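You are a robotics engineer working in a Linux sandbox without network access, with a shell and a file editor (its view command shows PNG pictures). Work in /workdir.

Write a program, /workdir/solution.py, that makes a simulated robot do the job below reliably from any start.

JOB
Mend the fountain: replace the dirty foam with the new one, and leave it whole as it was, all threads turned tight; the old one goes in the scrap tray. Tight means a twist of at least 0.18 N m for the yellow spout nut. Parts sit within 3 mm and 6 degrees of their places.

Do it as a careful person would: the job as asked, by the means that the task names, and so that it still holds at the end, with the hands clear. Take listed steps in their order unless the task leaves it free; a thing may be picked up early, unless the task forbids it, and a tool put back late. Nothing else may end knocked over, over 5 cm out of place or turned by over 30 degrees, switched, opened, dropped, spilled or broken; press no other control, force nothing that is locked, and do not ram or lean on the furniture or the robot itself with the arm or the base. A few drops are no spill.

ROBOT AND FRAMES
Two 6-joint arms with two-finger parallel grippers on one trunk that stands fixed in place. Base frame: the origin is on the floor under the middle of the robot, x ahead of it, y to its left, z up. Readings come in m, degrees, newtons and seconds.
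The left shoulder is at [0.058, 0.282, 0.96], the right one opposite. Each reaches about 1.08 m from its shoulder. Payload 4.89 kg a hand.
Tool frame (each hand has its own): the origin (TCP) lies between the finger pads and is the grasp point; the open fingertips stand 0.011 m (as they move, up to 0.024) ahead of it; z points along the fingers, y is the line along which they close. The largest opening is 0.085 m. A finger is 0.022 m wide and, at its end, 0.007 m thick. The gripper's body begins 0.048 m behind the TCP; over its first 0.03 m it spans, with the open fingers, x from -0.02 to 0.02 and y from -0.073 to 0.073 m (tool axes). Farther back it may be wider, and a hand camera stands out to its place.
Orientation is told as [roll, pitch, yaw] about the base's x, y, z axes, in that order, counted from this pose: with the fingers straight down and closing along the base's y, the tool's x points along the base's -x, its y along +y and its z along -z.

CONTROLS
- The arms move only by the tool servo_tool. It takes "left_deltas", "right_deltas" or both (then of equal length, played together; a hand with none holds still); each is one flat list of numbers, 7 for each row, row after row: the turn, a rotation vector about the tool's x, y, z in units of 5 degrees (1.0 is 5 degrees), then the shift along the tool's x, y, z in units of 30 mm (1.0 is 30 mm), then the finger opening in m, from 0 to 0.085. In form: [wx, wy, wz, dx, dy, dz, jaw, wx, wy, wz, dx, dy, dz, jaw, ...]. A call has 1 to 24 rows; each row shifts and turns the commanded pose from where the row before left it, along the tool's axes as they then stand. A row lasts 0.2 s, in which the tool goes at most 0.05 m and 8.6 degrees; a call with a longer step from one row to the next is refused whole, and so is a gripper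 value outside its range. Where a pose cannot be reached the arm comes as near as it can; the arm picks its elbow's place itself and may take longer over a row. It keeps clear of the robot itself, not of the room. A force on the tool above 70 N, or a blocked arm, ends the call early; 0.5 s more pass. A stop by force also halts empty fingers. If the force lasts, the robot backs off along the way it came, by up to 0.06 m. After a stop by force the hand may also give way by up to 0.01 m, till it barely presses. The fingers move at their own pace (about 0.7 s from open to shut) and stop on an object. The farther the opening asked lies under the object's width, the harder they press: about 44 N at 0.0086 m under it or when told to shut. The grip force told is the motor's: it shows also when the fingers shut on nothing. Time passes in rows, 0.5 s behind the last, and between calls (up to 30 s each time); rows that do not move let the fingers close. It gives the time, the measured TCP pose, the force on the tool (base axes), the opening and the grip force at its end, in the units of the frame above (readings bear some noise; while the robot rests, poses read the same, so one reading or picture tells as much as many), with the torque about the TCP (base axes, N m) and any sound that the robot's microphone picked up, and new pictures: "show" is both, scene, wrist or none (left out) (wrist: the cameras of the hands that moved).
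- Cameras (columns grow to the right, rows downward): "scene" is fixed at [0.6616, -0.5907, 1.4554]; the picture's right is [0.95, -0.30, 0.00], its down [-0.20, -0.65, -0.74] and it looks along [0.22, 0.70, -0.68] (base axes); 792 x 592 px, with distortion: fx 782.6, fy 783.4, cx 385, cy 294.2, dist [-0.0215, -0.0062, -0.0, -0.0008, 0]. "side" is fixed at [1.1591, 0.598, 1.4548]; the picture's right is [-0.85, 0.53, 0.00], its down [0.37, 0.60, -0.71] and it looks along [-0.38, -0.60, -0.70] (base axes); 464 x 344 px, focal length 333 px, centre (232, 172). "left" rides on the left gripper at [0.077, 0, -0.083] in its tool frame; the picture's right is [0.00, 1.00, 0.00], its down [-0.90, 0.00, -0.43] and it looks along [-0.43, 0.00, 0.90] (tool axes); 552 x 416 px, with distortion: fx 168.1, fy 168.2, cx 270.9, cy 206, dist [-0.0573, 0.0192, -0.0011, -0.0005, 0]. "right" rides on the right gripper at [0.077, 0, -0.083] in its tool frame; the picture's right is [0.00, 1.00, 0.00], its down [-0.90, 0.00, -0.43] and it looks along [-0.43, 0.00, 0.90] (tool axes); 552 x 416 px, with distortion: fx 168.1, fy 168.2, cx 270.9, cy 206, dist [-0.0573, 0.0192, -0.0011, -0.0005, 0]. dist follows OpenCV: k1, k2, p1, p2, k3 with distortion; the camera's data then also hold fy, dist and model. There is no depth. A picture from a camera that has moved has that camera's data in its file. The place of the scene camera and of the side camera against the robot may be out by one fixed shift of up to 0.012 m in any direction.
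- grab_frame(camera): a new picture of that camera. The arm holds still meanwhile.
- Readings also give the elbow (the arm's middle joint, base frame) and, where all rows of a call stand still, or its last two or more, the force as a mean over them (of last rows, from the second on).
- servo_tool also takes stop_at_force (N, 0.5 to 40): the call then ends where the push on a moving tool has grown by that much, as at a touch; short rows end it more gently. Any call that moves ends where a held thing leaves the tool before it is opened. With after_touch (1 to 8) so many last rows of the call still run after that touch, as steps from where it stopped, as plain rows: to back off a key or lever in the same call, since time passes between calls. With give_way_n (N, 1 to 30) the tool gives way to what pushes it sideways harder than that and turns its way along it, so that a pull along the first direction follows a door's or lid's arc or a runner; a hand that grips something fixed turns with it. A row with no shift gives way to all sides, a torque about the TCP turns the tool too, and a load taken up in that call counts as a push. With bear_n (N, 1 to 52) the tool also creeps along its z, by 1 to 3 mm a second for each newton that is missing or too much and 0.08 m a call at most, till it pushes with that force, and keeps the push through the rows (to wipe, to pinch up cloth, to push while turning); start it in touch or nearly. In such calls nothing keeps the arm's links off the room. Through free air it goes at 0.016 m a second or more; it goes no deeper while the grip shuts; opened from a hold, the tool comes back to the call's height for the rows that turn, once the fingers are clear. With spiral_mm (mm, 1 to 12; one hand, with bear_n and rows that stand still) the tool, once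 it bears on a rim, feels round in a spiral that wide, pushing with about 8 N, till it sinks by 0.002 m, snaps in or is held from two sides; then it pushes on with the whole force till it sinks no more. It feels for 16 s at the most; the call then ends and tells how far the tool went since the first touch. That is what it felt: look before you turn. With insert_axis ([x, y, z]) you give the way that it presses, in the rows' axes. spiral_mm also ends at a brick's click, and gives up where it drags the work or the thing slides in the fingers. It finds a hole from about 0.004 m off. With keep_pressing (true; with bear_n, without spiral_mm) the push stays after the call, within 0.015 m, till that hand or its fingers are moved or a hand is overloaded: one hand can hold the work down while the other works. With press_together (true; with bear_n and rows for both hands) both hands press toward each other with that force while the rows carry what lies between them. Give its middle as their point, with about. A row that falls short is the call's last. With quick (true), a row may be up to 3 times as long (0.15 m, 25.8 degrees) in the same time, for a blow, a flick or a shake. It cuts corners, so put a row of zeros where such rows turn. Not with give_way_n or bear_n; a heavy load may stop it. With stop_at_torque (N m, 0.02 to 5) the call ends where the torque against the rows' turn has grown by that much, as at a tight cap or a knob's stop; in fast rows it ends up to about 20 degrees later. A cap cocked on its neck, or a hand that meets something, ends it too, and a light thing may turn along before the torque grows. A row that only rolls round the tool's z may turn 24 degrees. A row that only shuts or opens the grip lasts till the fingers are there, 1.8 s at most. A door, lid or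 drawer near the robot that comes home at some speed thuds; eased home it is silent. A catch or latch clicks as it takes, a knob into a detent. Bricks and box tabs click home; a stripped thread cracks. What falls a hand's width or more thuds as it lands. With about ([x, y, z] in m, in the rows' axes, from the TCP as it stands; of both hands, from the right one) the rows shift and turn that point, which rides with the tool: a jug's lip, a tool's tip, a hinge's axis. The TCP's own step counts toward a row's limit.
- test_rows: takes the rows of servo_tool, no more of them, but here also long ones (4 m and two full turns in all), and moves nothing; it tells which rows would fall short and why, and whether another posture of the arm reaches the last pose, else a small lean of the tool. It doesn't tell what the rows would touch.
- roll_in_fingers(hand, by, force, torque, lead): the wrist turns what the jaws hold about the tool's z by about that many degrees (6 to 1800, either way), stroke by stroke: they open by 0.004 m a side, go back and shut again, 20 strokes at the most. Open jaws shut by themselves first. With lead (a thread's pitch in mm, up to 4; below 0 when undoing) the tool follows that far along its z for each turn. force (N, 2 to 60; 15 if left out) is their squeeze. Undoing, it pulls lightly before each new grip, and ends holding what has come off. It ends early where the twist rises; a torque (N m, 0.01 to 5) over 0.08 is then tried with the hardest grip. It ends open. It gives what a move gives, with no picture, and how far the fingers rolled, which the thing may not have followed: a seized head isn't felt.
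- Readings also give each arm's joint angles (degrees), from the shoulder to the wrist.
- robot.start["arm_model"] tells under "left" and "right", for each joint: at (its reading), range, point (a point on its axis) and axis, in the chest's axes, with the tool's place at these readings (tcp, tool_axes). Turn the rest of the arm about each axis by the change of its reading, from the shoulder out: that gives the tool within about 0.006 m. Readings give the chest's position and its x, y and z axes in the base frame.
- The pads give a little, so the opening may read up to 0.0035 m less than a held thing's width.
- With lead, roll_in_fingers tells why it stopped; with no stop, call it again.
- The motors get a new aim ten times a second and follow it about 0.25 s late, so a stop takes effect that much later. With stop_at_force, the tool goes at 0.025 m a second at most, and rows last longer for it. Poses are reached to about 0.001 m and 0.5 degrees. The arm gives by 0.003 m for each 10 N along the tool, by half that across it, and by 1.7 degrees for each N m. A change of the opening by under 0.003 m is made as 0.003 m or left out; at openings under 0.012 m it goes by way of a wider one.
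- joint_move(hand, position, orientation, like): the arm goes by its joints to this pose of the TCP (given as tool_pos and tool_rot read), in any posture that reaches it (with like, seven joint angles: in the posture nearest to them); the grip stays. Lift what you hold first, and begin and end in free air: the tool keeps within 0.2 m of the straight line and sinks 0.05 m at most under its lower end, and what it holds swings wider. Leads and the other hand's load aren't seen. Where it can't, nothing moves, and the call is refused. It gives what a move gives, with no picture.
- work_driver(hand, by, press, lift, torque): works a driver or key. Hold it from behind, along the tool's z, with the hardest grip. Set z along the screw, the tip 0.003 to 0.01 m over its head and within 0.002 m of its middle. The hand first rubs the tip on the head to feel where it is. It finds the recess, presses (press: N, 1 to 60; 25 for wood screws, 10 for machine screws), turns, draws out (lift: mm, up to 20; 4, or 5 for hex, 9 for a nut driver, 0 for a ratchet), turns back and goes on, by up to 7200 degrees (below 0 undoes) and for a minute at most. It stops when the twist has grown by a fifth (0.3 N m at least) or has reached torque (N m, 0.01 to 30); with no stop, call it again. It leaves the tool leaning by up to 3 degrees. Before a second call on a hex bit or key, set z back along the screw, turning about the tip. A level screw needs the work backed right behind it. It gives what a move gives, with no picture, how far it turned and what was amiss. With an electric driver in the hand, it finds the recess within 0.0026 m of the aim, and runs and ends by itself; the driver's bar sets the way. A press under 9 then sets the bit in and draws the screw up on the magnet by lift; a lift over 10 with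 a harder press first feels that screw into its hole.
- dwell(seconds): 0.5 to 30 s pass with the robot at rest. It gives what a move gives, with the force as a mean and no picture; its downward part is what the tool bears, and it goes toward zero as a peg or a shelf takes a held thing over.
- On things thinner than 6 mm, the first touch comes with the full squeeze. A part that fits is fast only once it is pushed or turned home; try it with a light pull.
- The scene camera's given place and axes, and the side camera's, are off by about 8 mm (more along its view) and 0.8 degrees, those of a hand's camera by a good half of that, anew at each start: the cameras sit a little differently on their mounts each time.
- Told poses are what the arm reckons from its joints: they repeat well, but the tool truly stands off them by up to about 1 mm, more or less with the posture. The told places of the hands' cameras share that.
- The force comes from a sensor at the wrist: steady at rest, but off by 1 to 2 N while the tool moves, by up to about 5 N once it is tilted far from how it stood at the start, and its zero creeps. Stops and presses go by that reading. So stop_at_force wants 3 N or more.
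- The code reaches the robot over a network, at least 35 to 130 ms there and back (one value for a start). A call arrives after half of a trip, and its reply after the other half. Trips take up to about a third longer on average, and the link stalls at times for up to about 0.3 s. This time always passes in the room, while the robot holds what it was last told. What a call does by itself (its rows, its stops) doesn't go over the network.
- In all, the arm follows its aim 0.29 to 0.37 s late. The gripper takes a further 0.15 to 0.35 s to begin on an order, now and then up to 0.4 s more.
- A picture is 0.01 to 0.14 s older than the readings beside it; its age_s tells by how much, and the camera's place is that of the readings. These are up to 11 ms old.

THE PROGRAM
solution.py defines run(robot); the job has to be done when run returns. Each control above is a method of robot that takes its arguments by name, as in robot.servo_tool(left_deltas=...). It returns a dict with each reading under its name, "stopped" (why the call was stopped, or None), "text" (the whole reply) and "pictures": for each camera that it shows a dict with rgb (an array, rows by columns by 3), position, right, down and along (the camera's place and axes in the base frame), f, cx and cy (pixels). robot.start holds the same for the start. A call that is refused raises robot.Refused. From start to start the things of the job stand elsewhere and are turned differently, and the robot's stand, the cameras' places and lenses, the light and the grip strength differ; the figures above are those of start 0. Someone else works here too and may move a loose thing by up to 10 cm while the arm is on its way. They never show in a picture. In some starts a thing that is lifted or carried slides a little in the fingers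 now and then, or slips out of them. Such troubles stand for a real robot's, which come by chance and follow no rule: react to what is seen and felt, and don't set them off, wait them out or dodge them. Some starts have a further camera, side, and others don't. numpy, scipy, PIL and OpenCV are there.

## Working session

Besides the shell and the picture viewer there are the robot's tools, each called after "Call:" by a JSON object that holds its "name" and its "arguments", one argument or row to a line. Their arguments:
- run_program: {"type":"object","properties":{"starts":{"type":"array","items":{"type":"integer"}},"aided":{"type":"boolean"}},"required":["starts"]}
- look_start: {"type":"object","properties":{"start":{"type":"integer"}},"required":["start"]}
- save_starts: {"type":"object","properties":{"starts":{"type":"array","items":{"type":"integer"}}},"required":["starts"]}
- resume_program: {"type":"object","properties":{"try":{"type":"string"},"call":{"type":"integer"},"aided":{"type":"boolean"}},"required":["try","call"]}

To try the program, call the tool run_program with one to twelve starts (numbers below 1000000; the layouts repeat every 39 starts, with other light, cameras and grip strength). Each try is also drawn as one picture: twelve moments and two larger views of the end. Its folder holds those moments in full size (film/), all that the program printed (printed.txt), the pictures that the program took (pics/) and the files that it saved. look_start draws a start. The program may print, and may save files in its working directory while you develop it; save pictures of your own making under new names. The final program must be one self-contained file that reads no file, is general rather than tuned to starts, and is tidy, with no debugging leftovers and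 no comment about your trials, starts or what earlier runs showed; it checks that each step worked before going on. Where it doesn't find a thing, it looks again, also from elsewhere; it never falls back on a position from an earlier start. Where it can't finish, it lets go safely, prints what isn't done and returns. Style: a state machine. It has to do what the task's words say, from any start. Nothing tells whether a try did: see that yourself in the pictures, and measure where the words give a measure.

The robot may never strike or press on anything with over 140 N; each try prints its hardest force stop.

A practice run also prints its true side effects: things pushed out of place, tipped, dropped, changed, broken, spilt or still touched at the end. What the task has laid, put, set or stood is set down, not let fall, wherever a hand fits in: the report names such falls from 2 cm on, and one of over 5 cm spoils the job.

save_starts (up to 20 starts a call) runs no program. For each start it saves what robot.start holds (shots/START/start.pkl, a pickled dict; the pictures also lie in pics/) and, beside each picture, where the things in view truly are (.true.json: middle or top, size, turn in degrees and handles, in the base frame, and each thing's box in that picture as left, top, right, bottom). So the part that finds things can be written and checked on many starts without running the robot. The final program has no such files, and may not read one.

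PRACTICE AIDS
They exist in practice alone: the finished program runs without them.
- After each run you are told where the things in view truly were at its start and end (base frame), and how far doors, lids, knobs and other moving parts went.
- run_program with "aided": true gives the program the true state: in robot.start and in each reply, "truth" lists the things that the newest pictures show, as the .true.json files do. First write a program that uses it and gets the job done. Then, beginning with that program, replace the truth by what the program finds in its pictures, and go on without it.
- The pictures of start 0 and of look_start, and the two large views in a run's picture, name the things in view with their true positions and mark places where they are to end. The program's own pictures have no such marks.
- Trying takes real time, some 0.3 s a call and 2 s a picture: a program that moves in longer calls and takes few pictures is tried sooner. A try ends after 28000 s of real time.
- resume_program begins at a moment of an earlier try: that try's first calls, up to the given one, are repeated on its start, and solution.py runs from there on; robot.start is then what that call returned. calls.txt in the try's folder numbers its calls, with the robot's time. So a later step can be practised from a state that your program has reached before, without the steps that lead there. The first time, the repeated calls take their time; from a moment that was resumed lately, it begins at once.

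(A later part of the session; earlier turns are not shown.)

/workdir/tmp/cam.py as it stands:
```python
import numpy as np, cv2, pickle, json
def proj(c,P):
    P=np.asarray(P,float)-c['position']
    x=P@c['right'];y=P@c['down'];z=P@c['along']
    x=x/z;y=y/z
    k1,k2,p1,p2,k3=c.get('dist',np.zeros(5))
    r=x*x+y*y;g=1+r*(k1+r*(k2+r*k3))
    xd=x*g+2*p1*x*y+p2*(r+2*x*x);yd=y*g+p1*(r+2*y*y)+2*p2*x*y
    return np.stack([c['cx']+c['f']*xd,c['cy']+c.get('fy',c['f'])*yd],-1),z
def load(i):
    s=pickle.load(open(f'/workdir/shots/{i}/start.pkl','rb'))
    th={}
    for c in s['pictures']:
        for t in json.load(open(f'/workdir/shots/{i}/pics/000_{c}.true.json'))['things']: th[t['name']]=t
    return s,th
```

```bash
cd /workdir && cat dev/p/2_vision.py
```

```text
# ----------------------------------------------------------------------- vision

# ln(red / green) and ln(blue / green), both counted from the table's.
COLOURS = {"table": (0.0, 0.0), "teal": (-0.17, 0.23), "blue": (-0.48, 0.46),
           "yellow": (0.27, -0.7), "grey": (0.1, 0.15), "brown": (0.23, -0.09)}
CIRCLE = np.array([heading(a) for a in range(360)])
NORMALS = CIRCLE[::4, :2]


def level_grid(xs, ys, z):
    return np.stack(np.meshgrid(xs, ys, [z], indexing="ij"), -1)[:, :, 0]


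MAP_CELL = 0.005
TABLE_GRID = level_grid(np.arange(0.5, 1.2, MAP_CELL), np.arange(-0.6, 0.8, MAP_CELL), TABLE)


def likeness(colour, name):
    """How much nearer the colours are to the named one than to any other, 0 to 1."""
    away = {key: np.hypot(colour[..., 0] - a, colour[..., 1] - b)
            for key, (a, b) in COLOURS.items()}
    own = away.pop(name)
    other = np.min(list(away.values()), 0)
    return np.clip(0.5 + (other - own) / (other + own + 1e-6), 0, 1)


def outline(thing):
    """Points about a round thing's foot whose hull is its outline."""
    return np.vstack([CIRCLE * r + UP * h for r, h in thing.rims])


def fingertip(width):
    """How far the fingertips stand ahead of the TCP at an opening."""
    return math.sqrt(0.0572 ** 2 - (width / 2 - 0.0049) ** 2) - 0.0321


def hand_blocks(width):
    """Corners, in the tool frame, of convex blocks that cover the gripper."""
    tip, half = fingertip(width), width / 2
    one_side = [
        [(0.011, half, tip), (0.011, half + 0.008, tip),
         (0.011, half, tip - 0.04), (0.012, half + 0.014, tip - 0.04)],
        [(0.014, half, tip - 0.038), (0.014, half + 0.026, tip - 0.036),
         (0.014, half + 0.034, tip - 0.052), (0.02, 0.073, -0.08), (0.02, 0.01, -0.08)],
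        [(0.02, half - 0.003, tip - 0.044), (0.02, half + 0.014, tip - 0.042),
         (0.02, 0.03, -0.08), (0.02, 0.004, -0.08)],
        [(0.013, 0.0, -0.05), (0.013, 0.03, -0.05), (0.028, 0.04, -0.07),
         (0.05, 0.12, -0.085), (0.05, 0.0, -0.085)]]
    return [np.array([(sx * x, sy * y, z) for x, y, z in block for sx in (-1, 1)])
            for block in one_side for sy in (-1, 1)]


class View:
    """A picture of a hand camera, with its colours balanced and the hand masked out."""

    def __init__(self, picture, pos, rot, width, mount):
        self.lens = picture
        self.rgb = picture["rgb"].astype(np.float32)
        self.told_eye = np.array(picture["position"])
        self.told_axes = np.array([picture["right"], picture["down"], picture["along"]]).T
        self.set_mount(mount)
        self.clear = np.ones(self.rgb.shape[:2], np.uint8)
        self.clear[[0, -1]] = self.clear[:, [0, -1]] = 0
        for block in hand_blocks(width):
            self.hide(pos + np.vstack([block, (block[:, None] + block).reshape(-1, 3) / 2]) @ rot.T)
        red, green, blue = np.moveaxis(cv2.GaussianBlur(self.rgb, (0, 0), 0.7) + 4, -1, 0)
        self.colour = np.log(np.stack([red / green, blue / green, (red + green + blue) / 3], -1))
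        colour, seen = self.colours_at(TABLE_GRID)
        greenish = seen & (colour[..., 0] < -0.02) & (colour[..., 1] < -0.08) & (colour[..., 2] > 3.8)
        if greenish.any():
            self.colour -= np.median(colour[greenish], 0)

    def set_mount(self, mount):
        """Correct the camera's told place by a shift and a turn in its own axes."""
        self.eye = self.told_eye + self.told_axes @ mount[:3]
        self.axes = self.told_axes @ Rotation.from_rotvec(mount[3:]).as_matrix()
        return self

    def hide(self, points):
        hull = cv2.convexHull(self.project(points).round().astype(np.int32))
        cv2.fillConvexPoly(self.clear, hull, 0)
        cv2.polylines(self.clear, [hull], True, 0, 4)

    def without(self, points):
        """The same view with the hull of these points masked out too."""
        view = copy.copy(self)
        view.clear = self.clear.copy()
        view.hide(points)
        return view

    def project(self, points):
        lens = self.lens
        local = (points - self.eye) @ self.axes
        depth = np.maximum(local[..., 2], 1e-3)
        x, y = local[..., 0] / depth, local[..., 1] / depth
        k1, k2, p1, p2, k3 = lens.get("dist", np.zeros(5))
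        r = np.minimum(x * x + y * y, 6.0)
        gain = 1 + r * (k1 + r * (k2 + r * k3))
        u = lens["cx"] + lens["f"] * (x * gain + 2 * p1 * x * y + p2 * (r + 2 * x * x))
        v = lens["cy"] + lens.get("fy", lens["f"]) * (y * gain + 2 * p2 * x * y + p1 * (r + 2 * y * y))
        return np.clip(np.stack([u, v], -1), -3000, 3000)

    @staticmethod
    def sample(image, pixels):
        """The image's values at a two-dimensional array of pixels."""
        return cv2.remap(image, pixels.astype(np.float32), None, cv2.INTER_LINEAR)

    def sees(self, pixels):
        return self.sample(self.clear, pixels) > 0

    def colours_at(self, grid):
        pixels = self.project(grid)
        return self.sample(self.colour, pixels), self.sees(pixels)

    def edges(self, points, colour, reach):
        """Where a colour ends near the outline of the points, along each of the NORMALS.

        Returns the outline's points (as indices), the edge's pixels, which edges
        were found, and which parts of the outline are in sight.
        """
        pixels = self.project(points)
        index = np.argmax(pixels @ NORMALS.T, 0)
        steps = np.arange(-reach - 2, reach + 2.01, 0.25)
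        rays = pixels[index][:, None] + steps[:, None] * NORMALS[:, None]
        like = likeness(self.sample(self.colour, rays), colour)
        fall = like[:, :-16] - like[:, 16:]
        best = np.argmax(fall + like[:, 5:-11] - like[:, 11:-5], 1)
        edge = pixels[index] + steps[best + 8, None] * NORMALS
        seen = self.sees(np.stack([edge, pixels[index]], 1)).all(1)
        found = seen & (fall[np.arange(len(best)), best] > 0.4)
        if found.any():
            edge += self.edge_shift(edge, found)[:, None] * NORMALS
        return index, edge, found, seen

    def edge_shift(self, edge, found):
        """Shift to where half of the background shows, whatever the light on the thing."""
        steps = np.arange(-4, 4.01, 0.25)
        rgb = self.sample(self.rgb, edge[:, None] + steps[:, None] * NORMALS[:, None])
        inner, outer = steps <= -2.5, steps >= 2.5
        own = np.median(rgb[found][:, inner].mean(1), 0) + 1e-3
        own /= np.linalg.norm(own)
        ground = rgb[:, outer].mean(1)
        ground -= np.outer(ground @ own, own)
        share = np.einsum("nsc,nc->ns", rgb, ground) / ((ground ** 2).sum(1)[:, None] + 1e-6)
        base = share[:, inner].mean(1, keepdims=True)
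        share = np.clip((share - base) / np.maximum(1 - base, 0.2), 0, 1)
        return (0.5 - share[:, np.abs(steps) <= 2.5]).sum(1) * 0.25


def fit(model, guess, spread, reaches=(10, 5, 3, 2)):
    """Fit outlines to edges; model(x) lists (view, points, colour).

    Returns x and the share of the outlines in sight that lies on an edge.
    """
    guess, weight = np.array(guess, float), np.array(spread, float) ** -2
    x = guess.copy()

    def misses(x, edges):
        return np.concatenate([((view.project(points[index]) - edge) * NORMALS).sum(1)[found]
                               for (view, points, _), (index, edge, found, _) in zip(model(x), edges)])

    for reach in reaches:
        edges = [view.edges(points, colour, reach) for view, points, colour in model(x)]
        if sum(found.sum() for _, _, found, _ in edges) < 10:
            return guess, 0.0
        for _ in range(4):
            miss = misses(x, edges)
            slope = np.stack([misses(x + d, edges) - miss for d in np.eye(len(x)) * 1e-5], 1) / 1e-5
            trust = 4 / (1 + (miss / max(0.35, 2 * np.median(np.abs(miss)))) ** 2) ** 2
            x -= np.linalg.solve(slope.T @ (slope * trust[:, None]) + np.diag(weight),
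                                 slope.T @ (trust * miss) + weight * (x - guess))
    in_sight = sum(seen.sum() for _, _, _, seen in edges)
    return x, (np.abs(misses(x, edges)) < 1.0).sum() / max(in_sight, 30 * len(edges))


def measure(view, thing, place, spread=(0.01, 0.01, 1e-5), points=None):
    """The exact place of an upright round thing that is about there, and how well it fits."""
    points = outline(thing) if points is None else points
    return fit(lambda x: [(view, x + points, thing.colour)], place, spread)


def patches(view, thing, around, span):
    """Places near `around` that show the thing's colour in its shape and size, with scores."""
    radius, top = max(thing.rims)
    level = around[2] + np.mean([h for _, h in thing.rims])
    cell = radius / 14 * (view.eye[2] - level) / (view.eye[2] - around[2] - top)
    steps = np.arange(-span - 22 * cell, span + 22 * cell, cell)
    grid = level_grid(around[0] + steps, around[1] + steps, level)
    colour, seen = view.colours_at(grid)
    in_shade = (colour[..., 2] > thing.shade[0]) & (colour[..., 2] < thing.shade[1])
    own, ground = likeness(colour, thing.colour) * in_shade, likeness(colour, "table")
    if thing is BOWL:
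        own = own + 0.7 * likeness(colour, "grey")      # the dish covers much of it
    else:
        ground = ground + likeness(colour, "teal") + (span < 0.05) * likeness(colour, "grey")
    own, ground = own * seen, ground * seen

    def mean(image, ring):
        return cv2.filter2D(image.astype(np.float32), -1, ring / ring.sum(),
                            borderType=cv2.BORDER_CONSTANT)

    def scores(size):
        inside, outside = (size > 0.5) & (size <= 1), (size > 1) & (size < 1.4)
        seen_in, seen_out = (np.maximum(mean(seen, ring), 0.35) for ring in (inside, outside))
        contrast = mean(own, inside) / seen_in - mean(own, outside) / seen_out
        return (contrast - 0.15 * (2 - seen_in - seen_out)) * (mean(ground, outside) > 0.3 * seen_out)

    u, v = np.mgrid[-28:29, -28:29] / 14
    if thing is TRAY:
        score = np.max([scores(np.maximum(abs(c * u + s * v), abs(c * v - s * u)))
                        for c, s, _ in CIRCLE[:90:9]], 0)
    else:
        score = scores(np.hypot(u, v))
    peaks = (score > 0.25) & (score == cv2.dilate(score, np.ones((21, 21), np.uint8)))
    found = [(np.array([x, y, around[2]]), s) for (x, y, _), s in zip(grid[peaks], score[peaks])]
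    return sorted(found, key=lambda patch: -patch[1])[:3]


def locate(views, thing, around, span):
    """Place of an upright thing within `span` of `around`, at that height; None if not seen."""
    best, best_score = None, 0.72 if thing is TRAY else 0.2
    for view in views:
        for place, score in patches(view, thing, around, span):
            if thing is not TRAY:
                free, match = measure(view, thing, place, (0.01, 0.01, 0.003))
                sized = abs(free[2] - around[2]) < 0.06 * np.linalg.norm(view.eye - free)
                score *= match * sized * (match > (0.35 if thing is BOWL else 0.5))
                place, _ = measure(view, thing, [*free[:2], around[2]])
            if score > best_score and gap(place, around) < span:
                best, best_score = place, score
    return best


def fit_fountain(views, place, mount, place_spread):
    """Fit the place of the whole fountain together with the mount of the views' camera."""
    shapes = [(outline(thing) + UP * thing.seat, thing.colour) for thing in (BOWL, DISH, NUT)]

    def model(x):
        return [(view, x[:3] + points, colour)
                for view in [copy.copy(view).set_mount(x[3:]) for view in views]
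                for points, colour in shapes]

    x, match = fit(model, [*place, *mount], [*place_spread, *[0.003] * 3, *[0.007] * 3],
                   reaches=(12, 8, 5, 3, 2))
    return x[:3], x[3:], match


class TableMap:
    """Which spots of the table were seen bare, and which hold something else."""

    def __init__(self, views, places):
        bare = np.zeros(TABLE_GRID.shape[:2], bool)
        shown = bare.copy()
        for view in views:
            colour, seen = view.colours_at(TABLE_GRID)
            sure = seen & (cv2.blur(likeness(colour, "table") * seen, (3, 3)) > 0.8)
            bare |= sure
            shown |= seen
        for thing, place in places.items():
            bare |= np.hypot(*np.moveaxis(TABLE_GRID - place, -1, 0)[:2]) < 1.45 * thing.radius + 0.015
        bare = cv2.medianBlur(bare.astype(np.uint8), 3)
        self.room = cv2.distanceTransform(np.pad(bare, 1), cv2.DIST_L2, 5)[1:-1, 1:-1] * MAP_CELL
        # What is not table beyond the fountain may stand up, as the leaflet does.
        beyond = TABLE_GRID[..., 0] > places[BOWL][0]
        self.walls = TABLE_GRID[shown & beyond & (bare == 0)][::3]

    def spots(self, room):
        return TABLE_GRID[::3, ::3][self.room[::3, ::3] > room]
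```

```bash
cd /workdir && cat dev/debug.py && cat tmp/L.py && cat tmp/mock.py && ls runs | tail -20
```

```text
# ---- DEBUG
import pickle, traceback
LOG = []
MAX_SETBACKS = 8
DBG = dict(t=0.0, state='', job=None, truth=None, err=[])
NAMES = {'new': NEW_FOAM, 'dirty': OLD_FOAM, 'cage': CAGE, 'cartridge': CARTRIDGE, 'dish': DISH, 'nut': NUT, 'bowl': BOWL, 'tray': TRAY}
TRACE = []
def note(*a): TRACE.append('%6.1f #%d ' % (DBG['t'], DBG.get('n', 0)) + ' '.join(str(x) for x in a))
_print = print
def print(*a): note('PRINT', *a); _print('%.0f' % DBG['t'], *a)
def mm(v): return (np.array(v) * 1000).round(1).tolist()
def true_of(thing):
    for t in DBG['truth'] or []:
        if any(k in t['name'] and th is thing for k, th in NAMES.items()):
            c = t.get('centre', t.get('top')); return np.array([c[0], c[1], t['foot_top_z'][0] if 'foot_top_z' in t else .74]), t.get('tilt')
    return None, None
_read = Arm.read
def read(self, reply):
    _read(self, reply); DBG['t'] = reply['time_s']; DBG['n'] = DBG.get('n', -2) + 1
    snd = [l for l in reply['text'].splitlines() if 'sound' in l.lower() or 'heard' in l.lower()]
    if hasattr(self, 'aim'): note('  .', self.side[0], 'at', mm(self.place), 'yaw %.1f' % self.angles[2], 'F', reply[self.side + '_wrist_force'], 'Tz', self.twist, 'w', self.width, self.squeeze, (self.stopped or '')[:60], *snd)
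Arm.read = read
def look(self):
    r = self.robot.grab_frame(camera=self.side); DBG['truth'] = r.get('truth'); job = DBG['job']; DBG['n'] += 1
    pic = dict(r['pictures'][self.side]); rgb = pic.pop('rgb'); pic['png'] = cv2.imencode('.png', rgb)[1]
    LOG.append(dict(tag='%d %s %s' % (len(LOG), DBG['state'], job.part.name.split()[0] if job.part else ''), cam=self.side, pic=pic, p=self.pos, R=self.rot, width=self.width, truth=DBG['truth'], mount=self.mount,
                    load=self.load and self.load.name, place=self.place, t=DBG['t'], places={k.name: v for k, v in job.places.items()}))
    note('  look', len(LOG) - 1)
    return View(r['pictures'][self.side], self.pos, self.rot, self.width, self.mount)
Arm.look = look
_locate = locate
def locate(views, thing, around, span):
    q = _locate(views, thing, around, span); t, tilt = true_of(thing)
    note('  locate', thing.name, None if q is None else mm(q), '' if q is None or t is None else 'err %s tilt %s' % (mm(q - t), tilt)); return q
_hold = Job.check_hold
def check_hold(self, view):
    t, tilt = true_of(self.part)
    try: return _hold(self, view)
    finally: note('  hold', self.part.name, 'slide', mm(self.arm.point - grasp_point(self.part)), '' if t is None else 'err %s tilt %s' % (mm(self.arm.place - t), tilt))
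Job.check_hold = check_hold
_ff = fit_fountain
def fit_fountain(*a):
    r = _ff(*a); note('  fountain', mm(r[0]), mm(r[1]), round(r[2], 2)); return r
def wrap(name):
    f = getattr(Job, name)
    def g(self):
        DBG['state'] = name; note('STATE', name, self.part.name if self.part else '', self.arm.side)
        if DBG['t'] > 1500 and name != 'give_up': return self.give_up
        return f(self)
    g.__name__ = name; setattr(Job, name, g)
for _n in 'survey calibrate unscrew pick lift park scrap mount screw finish take_stock search give_up right_up'.split():
    if hasattr(Job, _n): wrap(_n)
def run(robot):
    try:
        DBG['job'] = job = Job(robot); job.run()
    except Exception:
        _print(traceback.format_exc()[-900:])
    open('trace.txt', 'w').write('\n'.join(TRACE)); pickle.dump(LOG, open('log.pkl', 'wb'))
import sys,pickle,time,glob
exec(''.join(open(f).read() for f in sorted(glob.glob('/workdir/dev/p/[1-9]_*.py'))))
np.set_printoptions(precision=2,suppress=True,linewidth=200)
NAMES={'new':NEW_FOAM,'dirty':OLD_FOAM,'cage':CAGE,'cartridge':CARTRIDGE,'dish':DISH,'nut':NUT,'bowl':BOWL,'tray':TRAY}
def true_places(e):
    out={}
    for t in e['truth'] or []:
        for k,th in NAMES.items():
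            if k in t['name']:
                c=t.get('centre',t.get('top')); out[th]=np.array([c[0],c[1],t['foot_top_z'][0] if 'foot_top_z' in t else .74])
    return out
def log(run): return pickle.load(open(f'/workdir/runs/{run}/log.pkl','rb'))
def rgb(e): return cv2.imdecode(e['pic']['png'],1)
def view(e,mount=None): return View(dict(e['pic'],rgb=rgb(e)),e['p'],e['R'],e['width'],e['mount'] if mount is None else mount)
def sheet(items,out='/workdir/tmp/a.png',crop=(90,380,130,420),s=1,n=6):
    o=[]
    for e in items:
        im=rgb(e)[:,:,::-1]
        if crop: im=im[crop[0]:crop[1],crop[2]:crop[3]]
        im=cv2.resize(im,None,fx=s,fy=s,interpolation=cv2.INTER_CUBIC); cv2.putText(im,e['tag'],(4,16),0,0.55,(0,0,255),2); o.append(im)
    while len(o)%n: o.append(o[0]*0)
    cv2.imwrite(out,np.vstack([np.hstack(o[i:i+n]) for i in range(0,len(o),n)]))
from L import *
import L as M
from cam import load
class Refused(Exception): pass
class Robot:
    Refused=Refused
    def __init__(s,i):
        s.start,s.T=load(i); s.r={k:v for k,v in s.start.items() if k!='pictures'}; s.t=0; s.turns=0; s.maxD=0; s.maxroll=0; s.calls=0
        s.P={n:[np.array(s.r[n+'_tool_pos']),Rotation.from_euler('xyz',s.r[n+'_tool_rot'],degrees=True).as_matrix()@FINGERS_DOWN] for n in('left','right')}
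    def servo_tool(s,left_deltas=None,right_deltas=None,**kw):
        n='left' if left_deltas else 'right'; rows=np.array(left_deltas or right_deltas).reshape(-1,7); assert len(rows)<=24; p,R=s.P[n]; job=s.job; arm=[a for a in job.arms if a.side==n][0]; stop=None; s.calls+=1; s.t+=.6
        tw=0
        for w in rows:
            a=np.linalg.norm(w[:3])*5; assert a<=(24 if w[0]==w[1]==0 else 8.6) and np.linalg.norm(w[3:6])*.03<=.05 and 0<=w[6]<=.085,w
            p=p+R@w[3:6]*.03; R=R@Rotation.from_rotvec(np.radians(w[:3]*5)).as_matrix(); s.t+=.2
            s.maxD=max(s.maxD,arm.posture(p,R)[0])
            if job.part is NUT and w[6]<.03 and NUT in job.stack: s.turns-=w[2]*5/360
            if job.part is NUT and w[6]<.03 and s.turns<0: tw=-s.turns*360*.013
            if 'stop_at_torque' in kw and tw>.13: stop='torque'; break
        if 'stop_at_force' in kw and job.part is NUT and NUT in job.stack and w[6]<.03 and s.turns<6.2 and w[5]<0: stop='force'
        s.P[n]=[p,R]; r=s.r; r[n+'_tool_pos']=p.tolist(); r[n+'_tool_rot']=Rotation.from_matrix(R@FINGERS_DOWN).as_euler('xyz',degrees=True).tolist()
        part=job.part; r[n+'_width']=max(w[6],part.width) if part and not part.soft else w[6]; r[n+'_finger_force']=2. if part and w[6]<part.width else 0
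        r[n+'_ft_torque']=[0,0,tw]; r['stopped']=stop; return dict(r)
    def grab_frame(s,camera): return dict(pictures=s.start['pictures'])
def mock(i,verbose=False):
    rb=Robot(i); T=rb.T; out=[]
    def loc(views,th,around,span):
        if span>.2:
            t=T[{BOWL:'dog fountain bowl',NEW_FOAM:'new foam',TRAY:'scrap tray'}[th]]; return np.array([*t.get('top',t.get('centre'))[:2],.74])
        return np.array(around)
    M.locate=loc; M.measure=lambda v,th,p,*a,**k:(np.array(p),1.); M.fit_fountain=lambda v,p,m,sp:(p,m,1.)
    class Map:
        def __init__(s,v,places):
            G=TABLE_GRID; s.room=np.minimum(np.minimum(G[...,0]-.62,1.03-G[...,0]),np.minimum(G[...,1]+.45,.7-G[...,1])); s.walls=G[(G[...,0]>1.03)][::3]
        spots=TableMap.spots
    M.TableMap=Map
    class V:
        def without(s,p): return s
        def set_mount(s,m): return s
    Arm.look=lambda s:V()
    job=rb.job=Job(rb); sd=job.set_down
    def set_down(spot): out.append('%s:%s(%.2f %.2f)'%(job.arm.side[0],job.part.name[:4],*spot[:2])); sd(spot)
    job.set_down=set_down; M.print=lambda *a: out.append(' '.join(a)[:40])
    t=time.time(); job.run(); print(i,'t%.0f'%rb.t,rb.calls,'D%.3f'%rb.maxD,'cpu%.1f'%(time.time()-t),*out)
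if __name__=='__main__':
    for i in map(int,sys.argv[1:]) if sys.argv[1:] else range(39): mock(i)
005_start0
006_start0
007_start0
008_start0
009_start0
010_start3
010_start4
010_start9
011_start0
011_start11
011_start19
011_start24
011_start3
011_start9
012_start0
012_start11
012_start19
012_start24
012_start3
012_start9
```

```bash
cd /workdir && ls runs/012_start11 && grep -n "STATE" runs/012_start11/trace.txt | head -40 && awk '/STATE unscrew/{c++} c==1' runs/012_start11/trace.txt | head -70
```

```text
calls.txt
film
film.png
log.pkl
pics
printed.txt
solution.py
trace.txt
1:   0.0 #0 STATE survey  left
9:   5.2 #4 STATE calibrate  left
24:  32.1 #15 STATE unscrew spout nut left
72: 130.3 #60 STATE lift spout nut left
76: 132.2 #62 STATE park spout nut left
88: 145.7 #71 STATE pick dish left
99: 159.2 #79 STATE lift dish left
103: 162.7 #81 STATE park dish left
115: 177.0 #90 STATE pick cartridge left
124: 188.6 #96 STATE lift cartridge left
128: 192.9 #98 STATE park cartridge left
140: 207.5 #107 STATE pick cage left
152: 223.8 #116 STATE lift cage left
157: 230.3 #119 STATE park cage left
169: 244.3 #128 STATE pick dirty foam left
179: 257.8 #135 STATE lift dirty foam left
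184: 264.4 #138 STATE scrap dirty foam left
201: 281.1 #150 STATE pick new foam left
213: 293.6 #159 STATE lift new foam left
217: 296.4 #161 STATE mount new foam left
232: 316.8 #173 STATE pick cage left
245: 330.4 #183 STATE lift cage left
249: 333.0 #185 STATE mount cage left
265: 355.2 #198 STATE pick cartridge left
277: 368.1 #207 STATE lift cartridge left
281: 370.7 #209 STATE mount cartridge left
296: 390.5 #221 STATE pick dish left
309: 404.7 #231 STATE lift dish left
313: 407.3 #233 STATE mount dish left
329: 427.4 #246 STATE pick spout nut left
340: 439.7 #254 STATE lift spout nut left
344: 442.3 #256 STATE mount spout nut left
355: 453.3 #264 STATE screw spout nut left
454: 625.7 #361 STATE unscrew spout nut left
501: 723.3 #405 STATE lift spout nut left
505: 725.3 #407 STATE mount spout nut left
516: 735.8 #415 STATE screw spout nut left
615: 912.0 #512 STATE unscrew spout nut left
663:1010.6 #557 STATE lift spout nut left
667:1012.6 #559 STATE mount spout nut left
  32.1 #15 STATE unscrew spout nut left
  34.0 #16   . l at [920.7, 222.0, 894.3] yaw -165.8 F [-0.1, -0.8, 0.1] Tz 0.0 w 0.0523 0.1 
  35.1 #17   . l at [921.3, 221.8, 893.7] yaw -166.3 F [0.1, -0.8, -0.2] Tz 0.0 w 0.0523 0.0 
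  35.1 #18   look 6
  35.1 #18   locate bowl [920.6, 221.6, 739.7] err [-0.4, -0.4, -0.3] tilt 0
  35.1 #18   locate spout nut [921.1, 221.6, 856.7] err [0.1, -0.4, -0.3] tilt 0
  36.6 #19   . l at [921.3, 221.8, 893.7] yaw -166.3 F [0.1, -0.7, -0.1] Tz 0.01 w 0.0523 0.1 
  37.8 #20   . l at [920.1, 221.3, 894.3] yaw -166.3 F [-0.1, -1.0, -0.2] Tz 0.0 w 0.0523 0.1 
  40.1 #21   . l at [919.8, 221.2, 856.7] yaw -166.3 F [-0.1, -0.8, 0.4] Tz 0.01 w 0.0523 0.1 
  41.7 #22   . l at [919.7, 221.4, 856.8] yaw -166.3 F [-0.6, -0.3, 0.4] Tz 0.03 w 0.0308 29.3 
  45.7 #23   . l at [919.8, 222.1, 857.9] yaw 158.0 F [-1.4, 2.0, 1.0] Tz -0.03 w 0.0308 28.8 
  47.2 #24   . l at [919.8, 222.1, 857.9] yaw 157.9 F [1.2, -0.3, 0.0] Tz 0.04 w 0.0308 29.5 stopped in row 3 (left hand): the force on the tool changed 
  48.5 #25   . l at [919.8, 222.0, 857.9] yaw 158.0 F [-2.3, 2.7, -0.1] Tz -0.04 w 0.0308 29.3 
  50.2 #26   . l at [919.7, 222.0, 857.9] yaw 158.0 F [-0.1, -0.6, -0.4] Tz -0.01 w 0.0456 0.0 
  54.2 #27   . l at [920.4, 221.0, 858.3] yaw -166.4 F [-0.3, 0.3, -0.1] Tz 0.0 w 0.0456 0.0 
  55.6 #28   . l at [920.6, 221.6, 858.3] yaw -166.3 F [-0.6, 2.3, -0.1] Tz 0.01 w 0.0308 31.5 
  59.6 #29   . l at [920.4, 221.8, 859.5] yaw 157.8 F [0.7, 1.5, 1.0] Tz -0.03 w 0.0308 30.5 
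  60.9 #30   . l at [920.4, 221.7, 859.5] yaw 157.9 F [0.2, 0.2, 0.2] Tz 0.01 w 0.0308 31.1 stopped in row 3 (left hand): the force on the tool changed 
  62.1 #31   . l at [920.4, 221.7, 859.5] yaw 157.8 F [0.0, -0.7, 0.2] Tz 0.03 w 0.0308 30.8 
  63.5 #32   . l at [920.1, 220.9, 859.6] yaw 157.8 F [-0.2, -0.8, 0.2] Tz 0.01 w 0.0464 0.1 
  67.4 #33   . l at [920.1, 221.3, 859.3] yaw -166.6 F [0.1, -0.9, -0.3] Tz 0.01 w 0.0464 0.1 
  69.0 #34   . l at [920.1, 221.6, 859.2] yaw -166.1 F [-0.2, -0.1, 0.4] Tz 0.01 w 0.0308 30.9 
  73.0 #35   . l at [920.1, 222.2, 860.7] yaw 158.0 F [-1.6, 2.8, 0.9] Tz -0.03 w 0.0308 30.5 
  74.4 #36   . l at [920.1, 222.2, 860.7] yaw 157.9 F [0.9, 0.3, 0.3] Tz 0.03 w 0.0308 31.8 stopped in row 3 (left hand): the force on the tool changed 
  75.6 #37   . l at [920.1, 222.1, 860.7] yaw 157.8 F [-0.3, 3.7, 0.7] Tz 0.03 w 0.0308 30.7 
  77.2 #38   . l at [920.5, 220.7, 860.7] yaw 157.8 F [0.7, -0.8, 0.7] Tz 0.0 w 0.0464 0.1 
  81.1 #39   . l at [920.6, 220.9, 860.4] yaw -166.6 F [0.0, -0.6, 0.0] Tz 0.0 w 0.0464 0.1 
  82.7 #40   . l at [920.5, 221.8, 860.5] yaw -166.1 F [-0.4, 1.8, 0.8] Tz 0.01 w 0.0304 31.2 
  86.7 #41   . l at [920.7, 221.6, 861.7] yaw 157.9 F [2.7, 2.5, -0.2] Tz 0.0 w 0.0304 30.7 
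  87.8 #42   . l at [920.7, 221.6, 861.7] yaw 157.9 F [1.1, 0.4, 0.1] Tz 0.04 w 0.0304 30.0 stopped in row 3 (left hand): the force on the tool changed 
  89.0 #43   . l at [920.7, 221.6, 861.7] yaw 157.8 F [0.8, -0.1, 0.3] Tz 0.04 w 0.0304 31.1 
  90.6 #44   . l at [920.4, 221.1, 861.6] yaw 157.8 F [-0.1, -0.6, 0.3] Tz 0.0 w 0.0464 0.0 
  94.5 #45   . l at [920.4, 220.9, 861.6] yaw -166.3 F [0.1, -0.6, -0.3] Tz 0.0 w 0.0464 0.1 
  96.8 #46   . l at [920.3, 221.7, 861.7] yaw -166.2 F [-0.2, -0.5, 0.0] Tz 0.02 w 0.0304 34.1 
 100.7 #47   . l at [920.6, 221.9, 863.0] yaw 157.9 F [2.6, 1.5, 0.1] Tz -0.03 w 0.0304 34.0 
 101.8 #48   . l at [920.6, 221.8, 863.0] yaw 157.8 F [1.4, 0.0, 0.3] Tz 0.03 w 0.0304 34.4 stopped in row 3 (left hand): the force on the tool changed 
 103.0 #49   . l at [920.6, 221.8, 862.9] yaw 157.7 F [0.6, -0.5, 0.7] Tz 0.02 w 0.0304 34.5 
 104.4 #50   . l at [920.3, 221.7, 862.9] yaw 157.7 F [0.3, -0.7, 0.2] Tz -0.01 w 0.0464 0.1 
 108.4 #51   . l at [920.5, 221.4, 862.5] yaw -166.4 F [0.5, -0.6, 0.2] Tz 0.01 w 0.0464 0.0 
 109.8 #52   . l at [920.6, 221.7, 862.7] yaw -166.4 F [0.2, 0.7, 0.4] Tz 0.01 w 0.0304 27.7 
 114.5 #53   . l at [920.6, 221.8, 863.9] yaw 157.9 F [2.8, 2.2, 0.4] Tz 0.01 w 0.0304 34.9 
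 115.7 #54   . l at [920.7, 221.8, 863.9] yaw 158.0 F [1.7, 0.6, 0.1] Tz 0.0 w 0.0304 34.2 stopped in row 3 (left hand): the force on the tool changed 
 116.9 #55   . l at [920.7, 221.8, 863.8] yaw 157.9 F [0.9, -0.5, 0.3] Tz 0.03 w 0.0304 33.9 
 118.5 #56   . l at [920.5, 221.5, 863.8] yaw 157.4 F [0.3, -0.9, 0.1] Tz 0.01 w 0.046 0.0 
 122.5 #57   . l at [920.7, 221.2, 864.0] yaw -166.3 F [0.3, -0.7, -0.3] Tz 0.0 w 0.046 0.2 
 124.2 #58   . l at [920.7, 221.5, 864.1] yaw -166.3 F [0.2, 0.6, -0.3] Tz 0.01 w 0.0304 28.0 
 128.9 #59   . l at [920.3, 221.5, 865.2] yaw 157.5 F [0.3, -0.5, 0.1] Tz 0.0 w 0.03 34.3 
 130.3 #60   . l at [920.3, 221.4, 869.1] yaw 157.5 F [0.2, -1.0, -0.5] Tz 0.0 w 0.03 34.3 
 130.3 #60 STATE lift spout nut left
 132.2 #61   . l at [920.4, 221.2, 894.6] yaw 157.5 F [0.1, -0.7, 0.0] Tz 0.0 w 0.03 34.3 
 132.2 #62   look 7
 132.2 #62   hold spout nut slide [-0.2, 0.0, -0.0] err [-0.8, 0.3, -0.4] tilt 0
 132.2 #62 STATE park spout nut left
 134.6 #63   . l at [875.0, 420.3, 895.0] yaw 164.4 F [0.3, -0.7, 0.0] Tz 0.0 w 0.0304 35.0 
 136.0 #64   . l at [875.1, 419.5, 893.9] yaw 164.3 F [0.3, -0.7, 0.5] Tz 0.01 w 0.0304 34.9 
 136.0 #65   look 8
 136.0 #65   hold spout nut slide [0.5, -0.0, 0.0] err [-0.3, -0.6, -0.1] tilt 1
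 137.9 #66   . l at [874.9, 418.8, 779.2] yaw 164.4 F [0.3, -1.3, 0.5] Tz 0.02 w 0.0304 34.7 
 140.1 #67   . l at [874.9, 418.8, 745.4] yaw 164.4 F [-0.1, -0.6, -0.3] Tz 0.01 w 0.0304 34.7 
 141.8 #68   . l at [875.0, 418.7, 739.9] yaw 164.3 F [0.0, -0.6, 0.7] Tz 0.01 w 0.0304 34.7 stopped in row 5 (left hand): the force on the tool changed 
 143.2 #69   . l at [875.0, 418.7, 739.9] yaw 164.4 F [0.1, -0.9, 0.0] Tz 0.01 w 0.046 0.1 
 145.7 #70   . l at [874.7, 419.0, 894.3] yaw 164.4 F [0.1, -1.3, 0.6] Tz -0.01 w 0.046 0.0 
 145.7 #71   look 9
 145.7 #71   locate spout nut [874.6, 419.1, 739.7] err [-0.4, 0.1, -0.3] tilt 0
 145.7 #71 STATE pick dish left
 147.9 #72   . l at [858.9, 423.8, 894.2] yaw 164.4 F [0.2, -1.1, 0.0] Tz 0.01 w 0.0519 0.0 
 150.3 #73   . l at [920.1, 220.9, 895.0] yaw 150.8 F [1.3, -1.6, 1.0] Tz 0.07 w 0.0519 0.0 
 151.4 #74   . l at [921.1, 221.5, 894.2] yaw 150.8 F [1.1, -1.8, 1.0] Tz 0.09 w 0.0519 0.1 
 151.4 #75   look 10
 151.4 #75   locate bowl [920.7, 221.8, 739.7] err [-0.3, -0.2, -0.3] tilt 0
```

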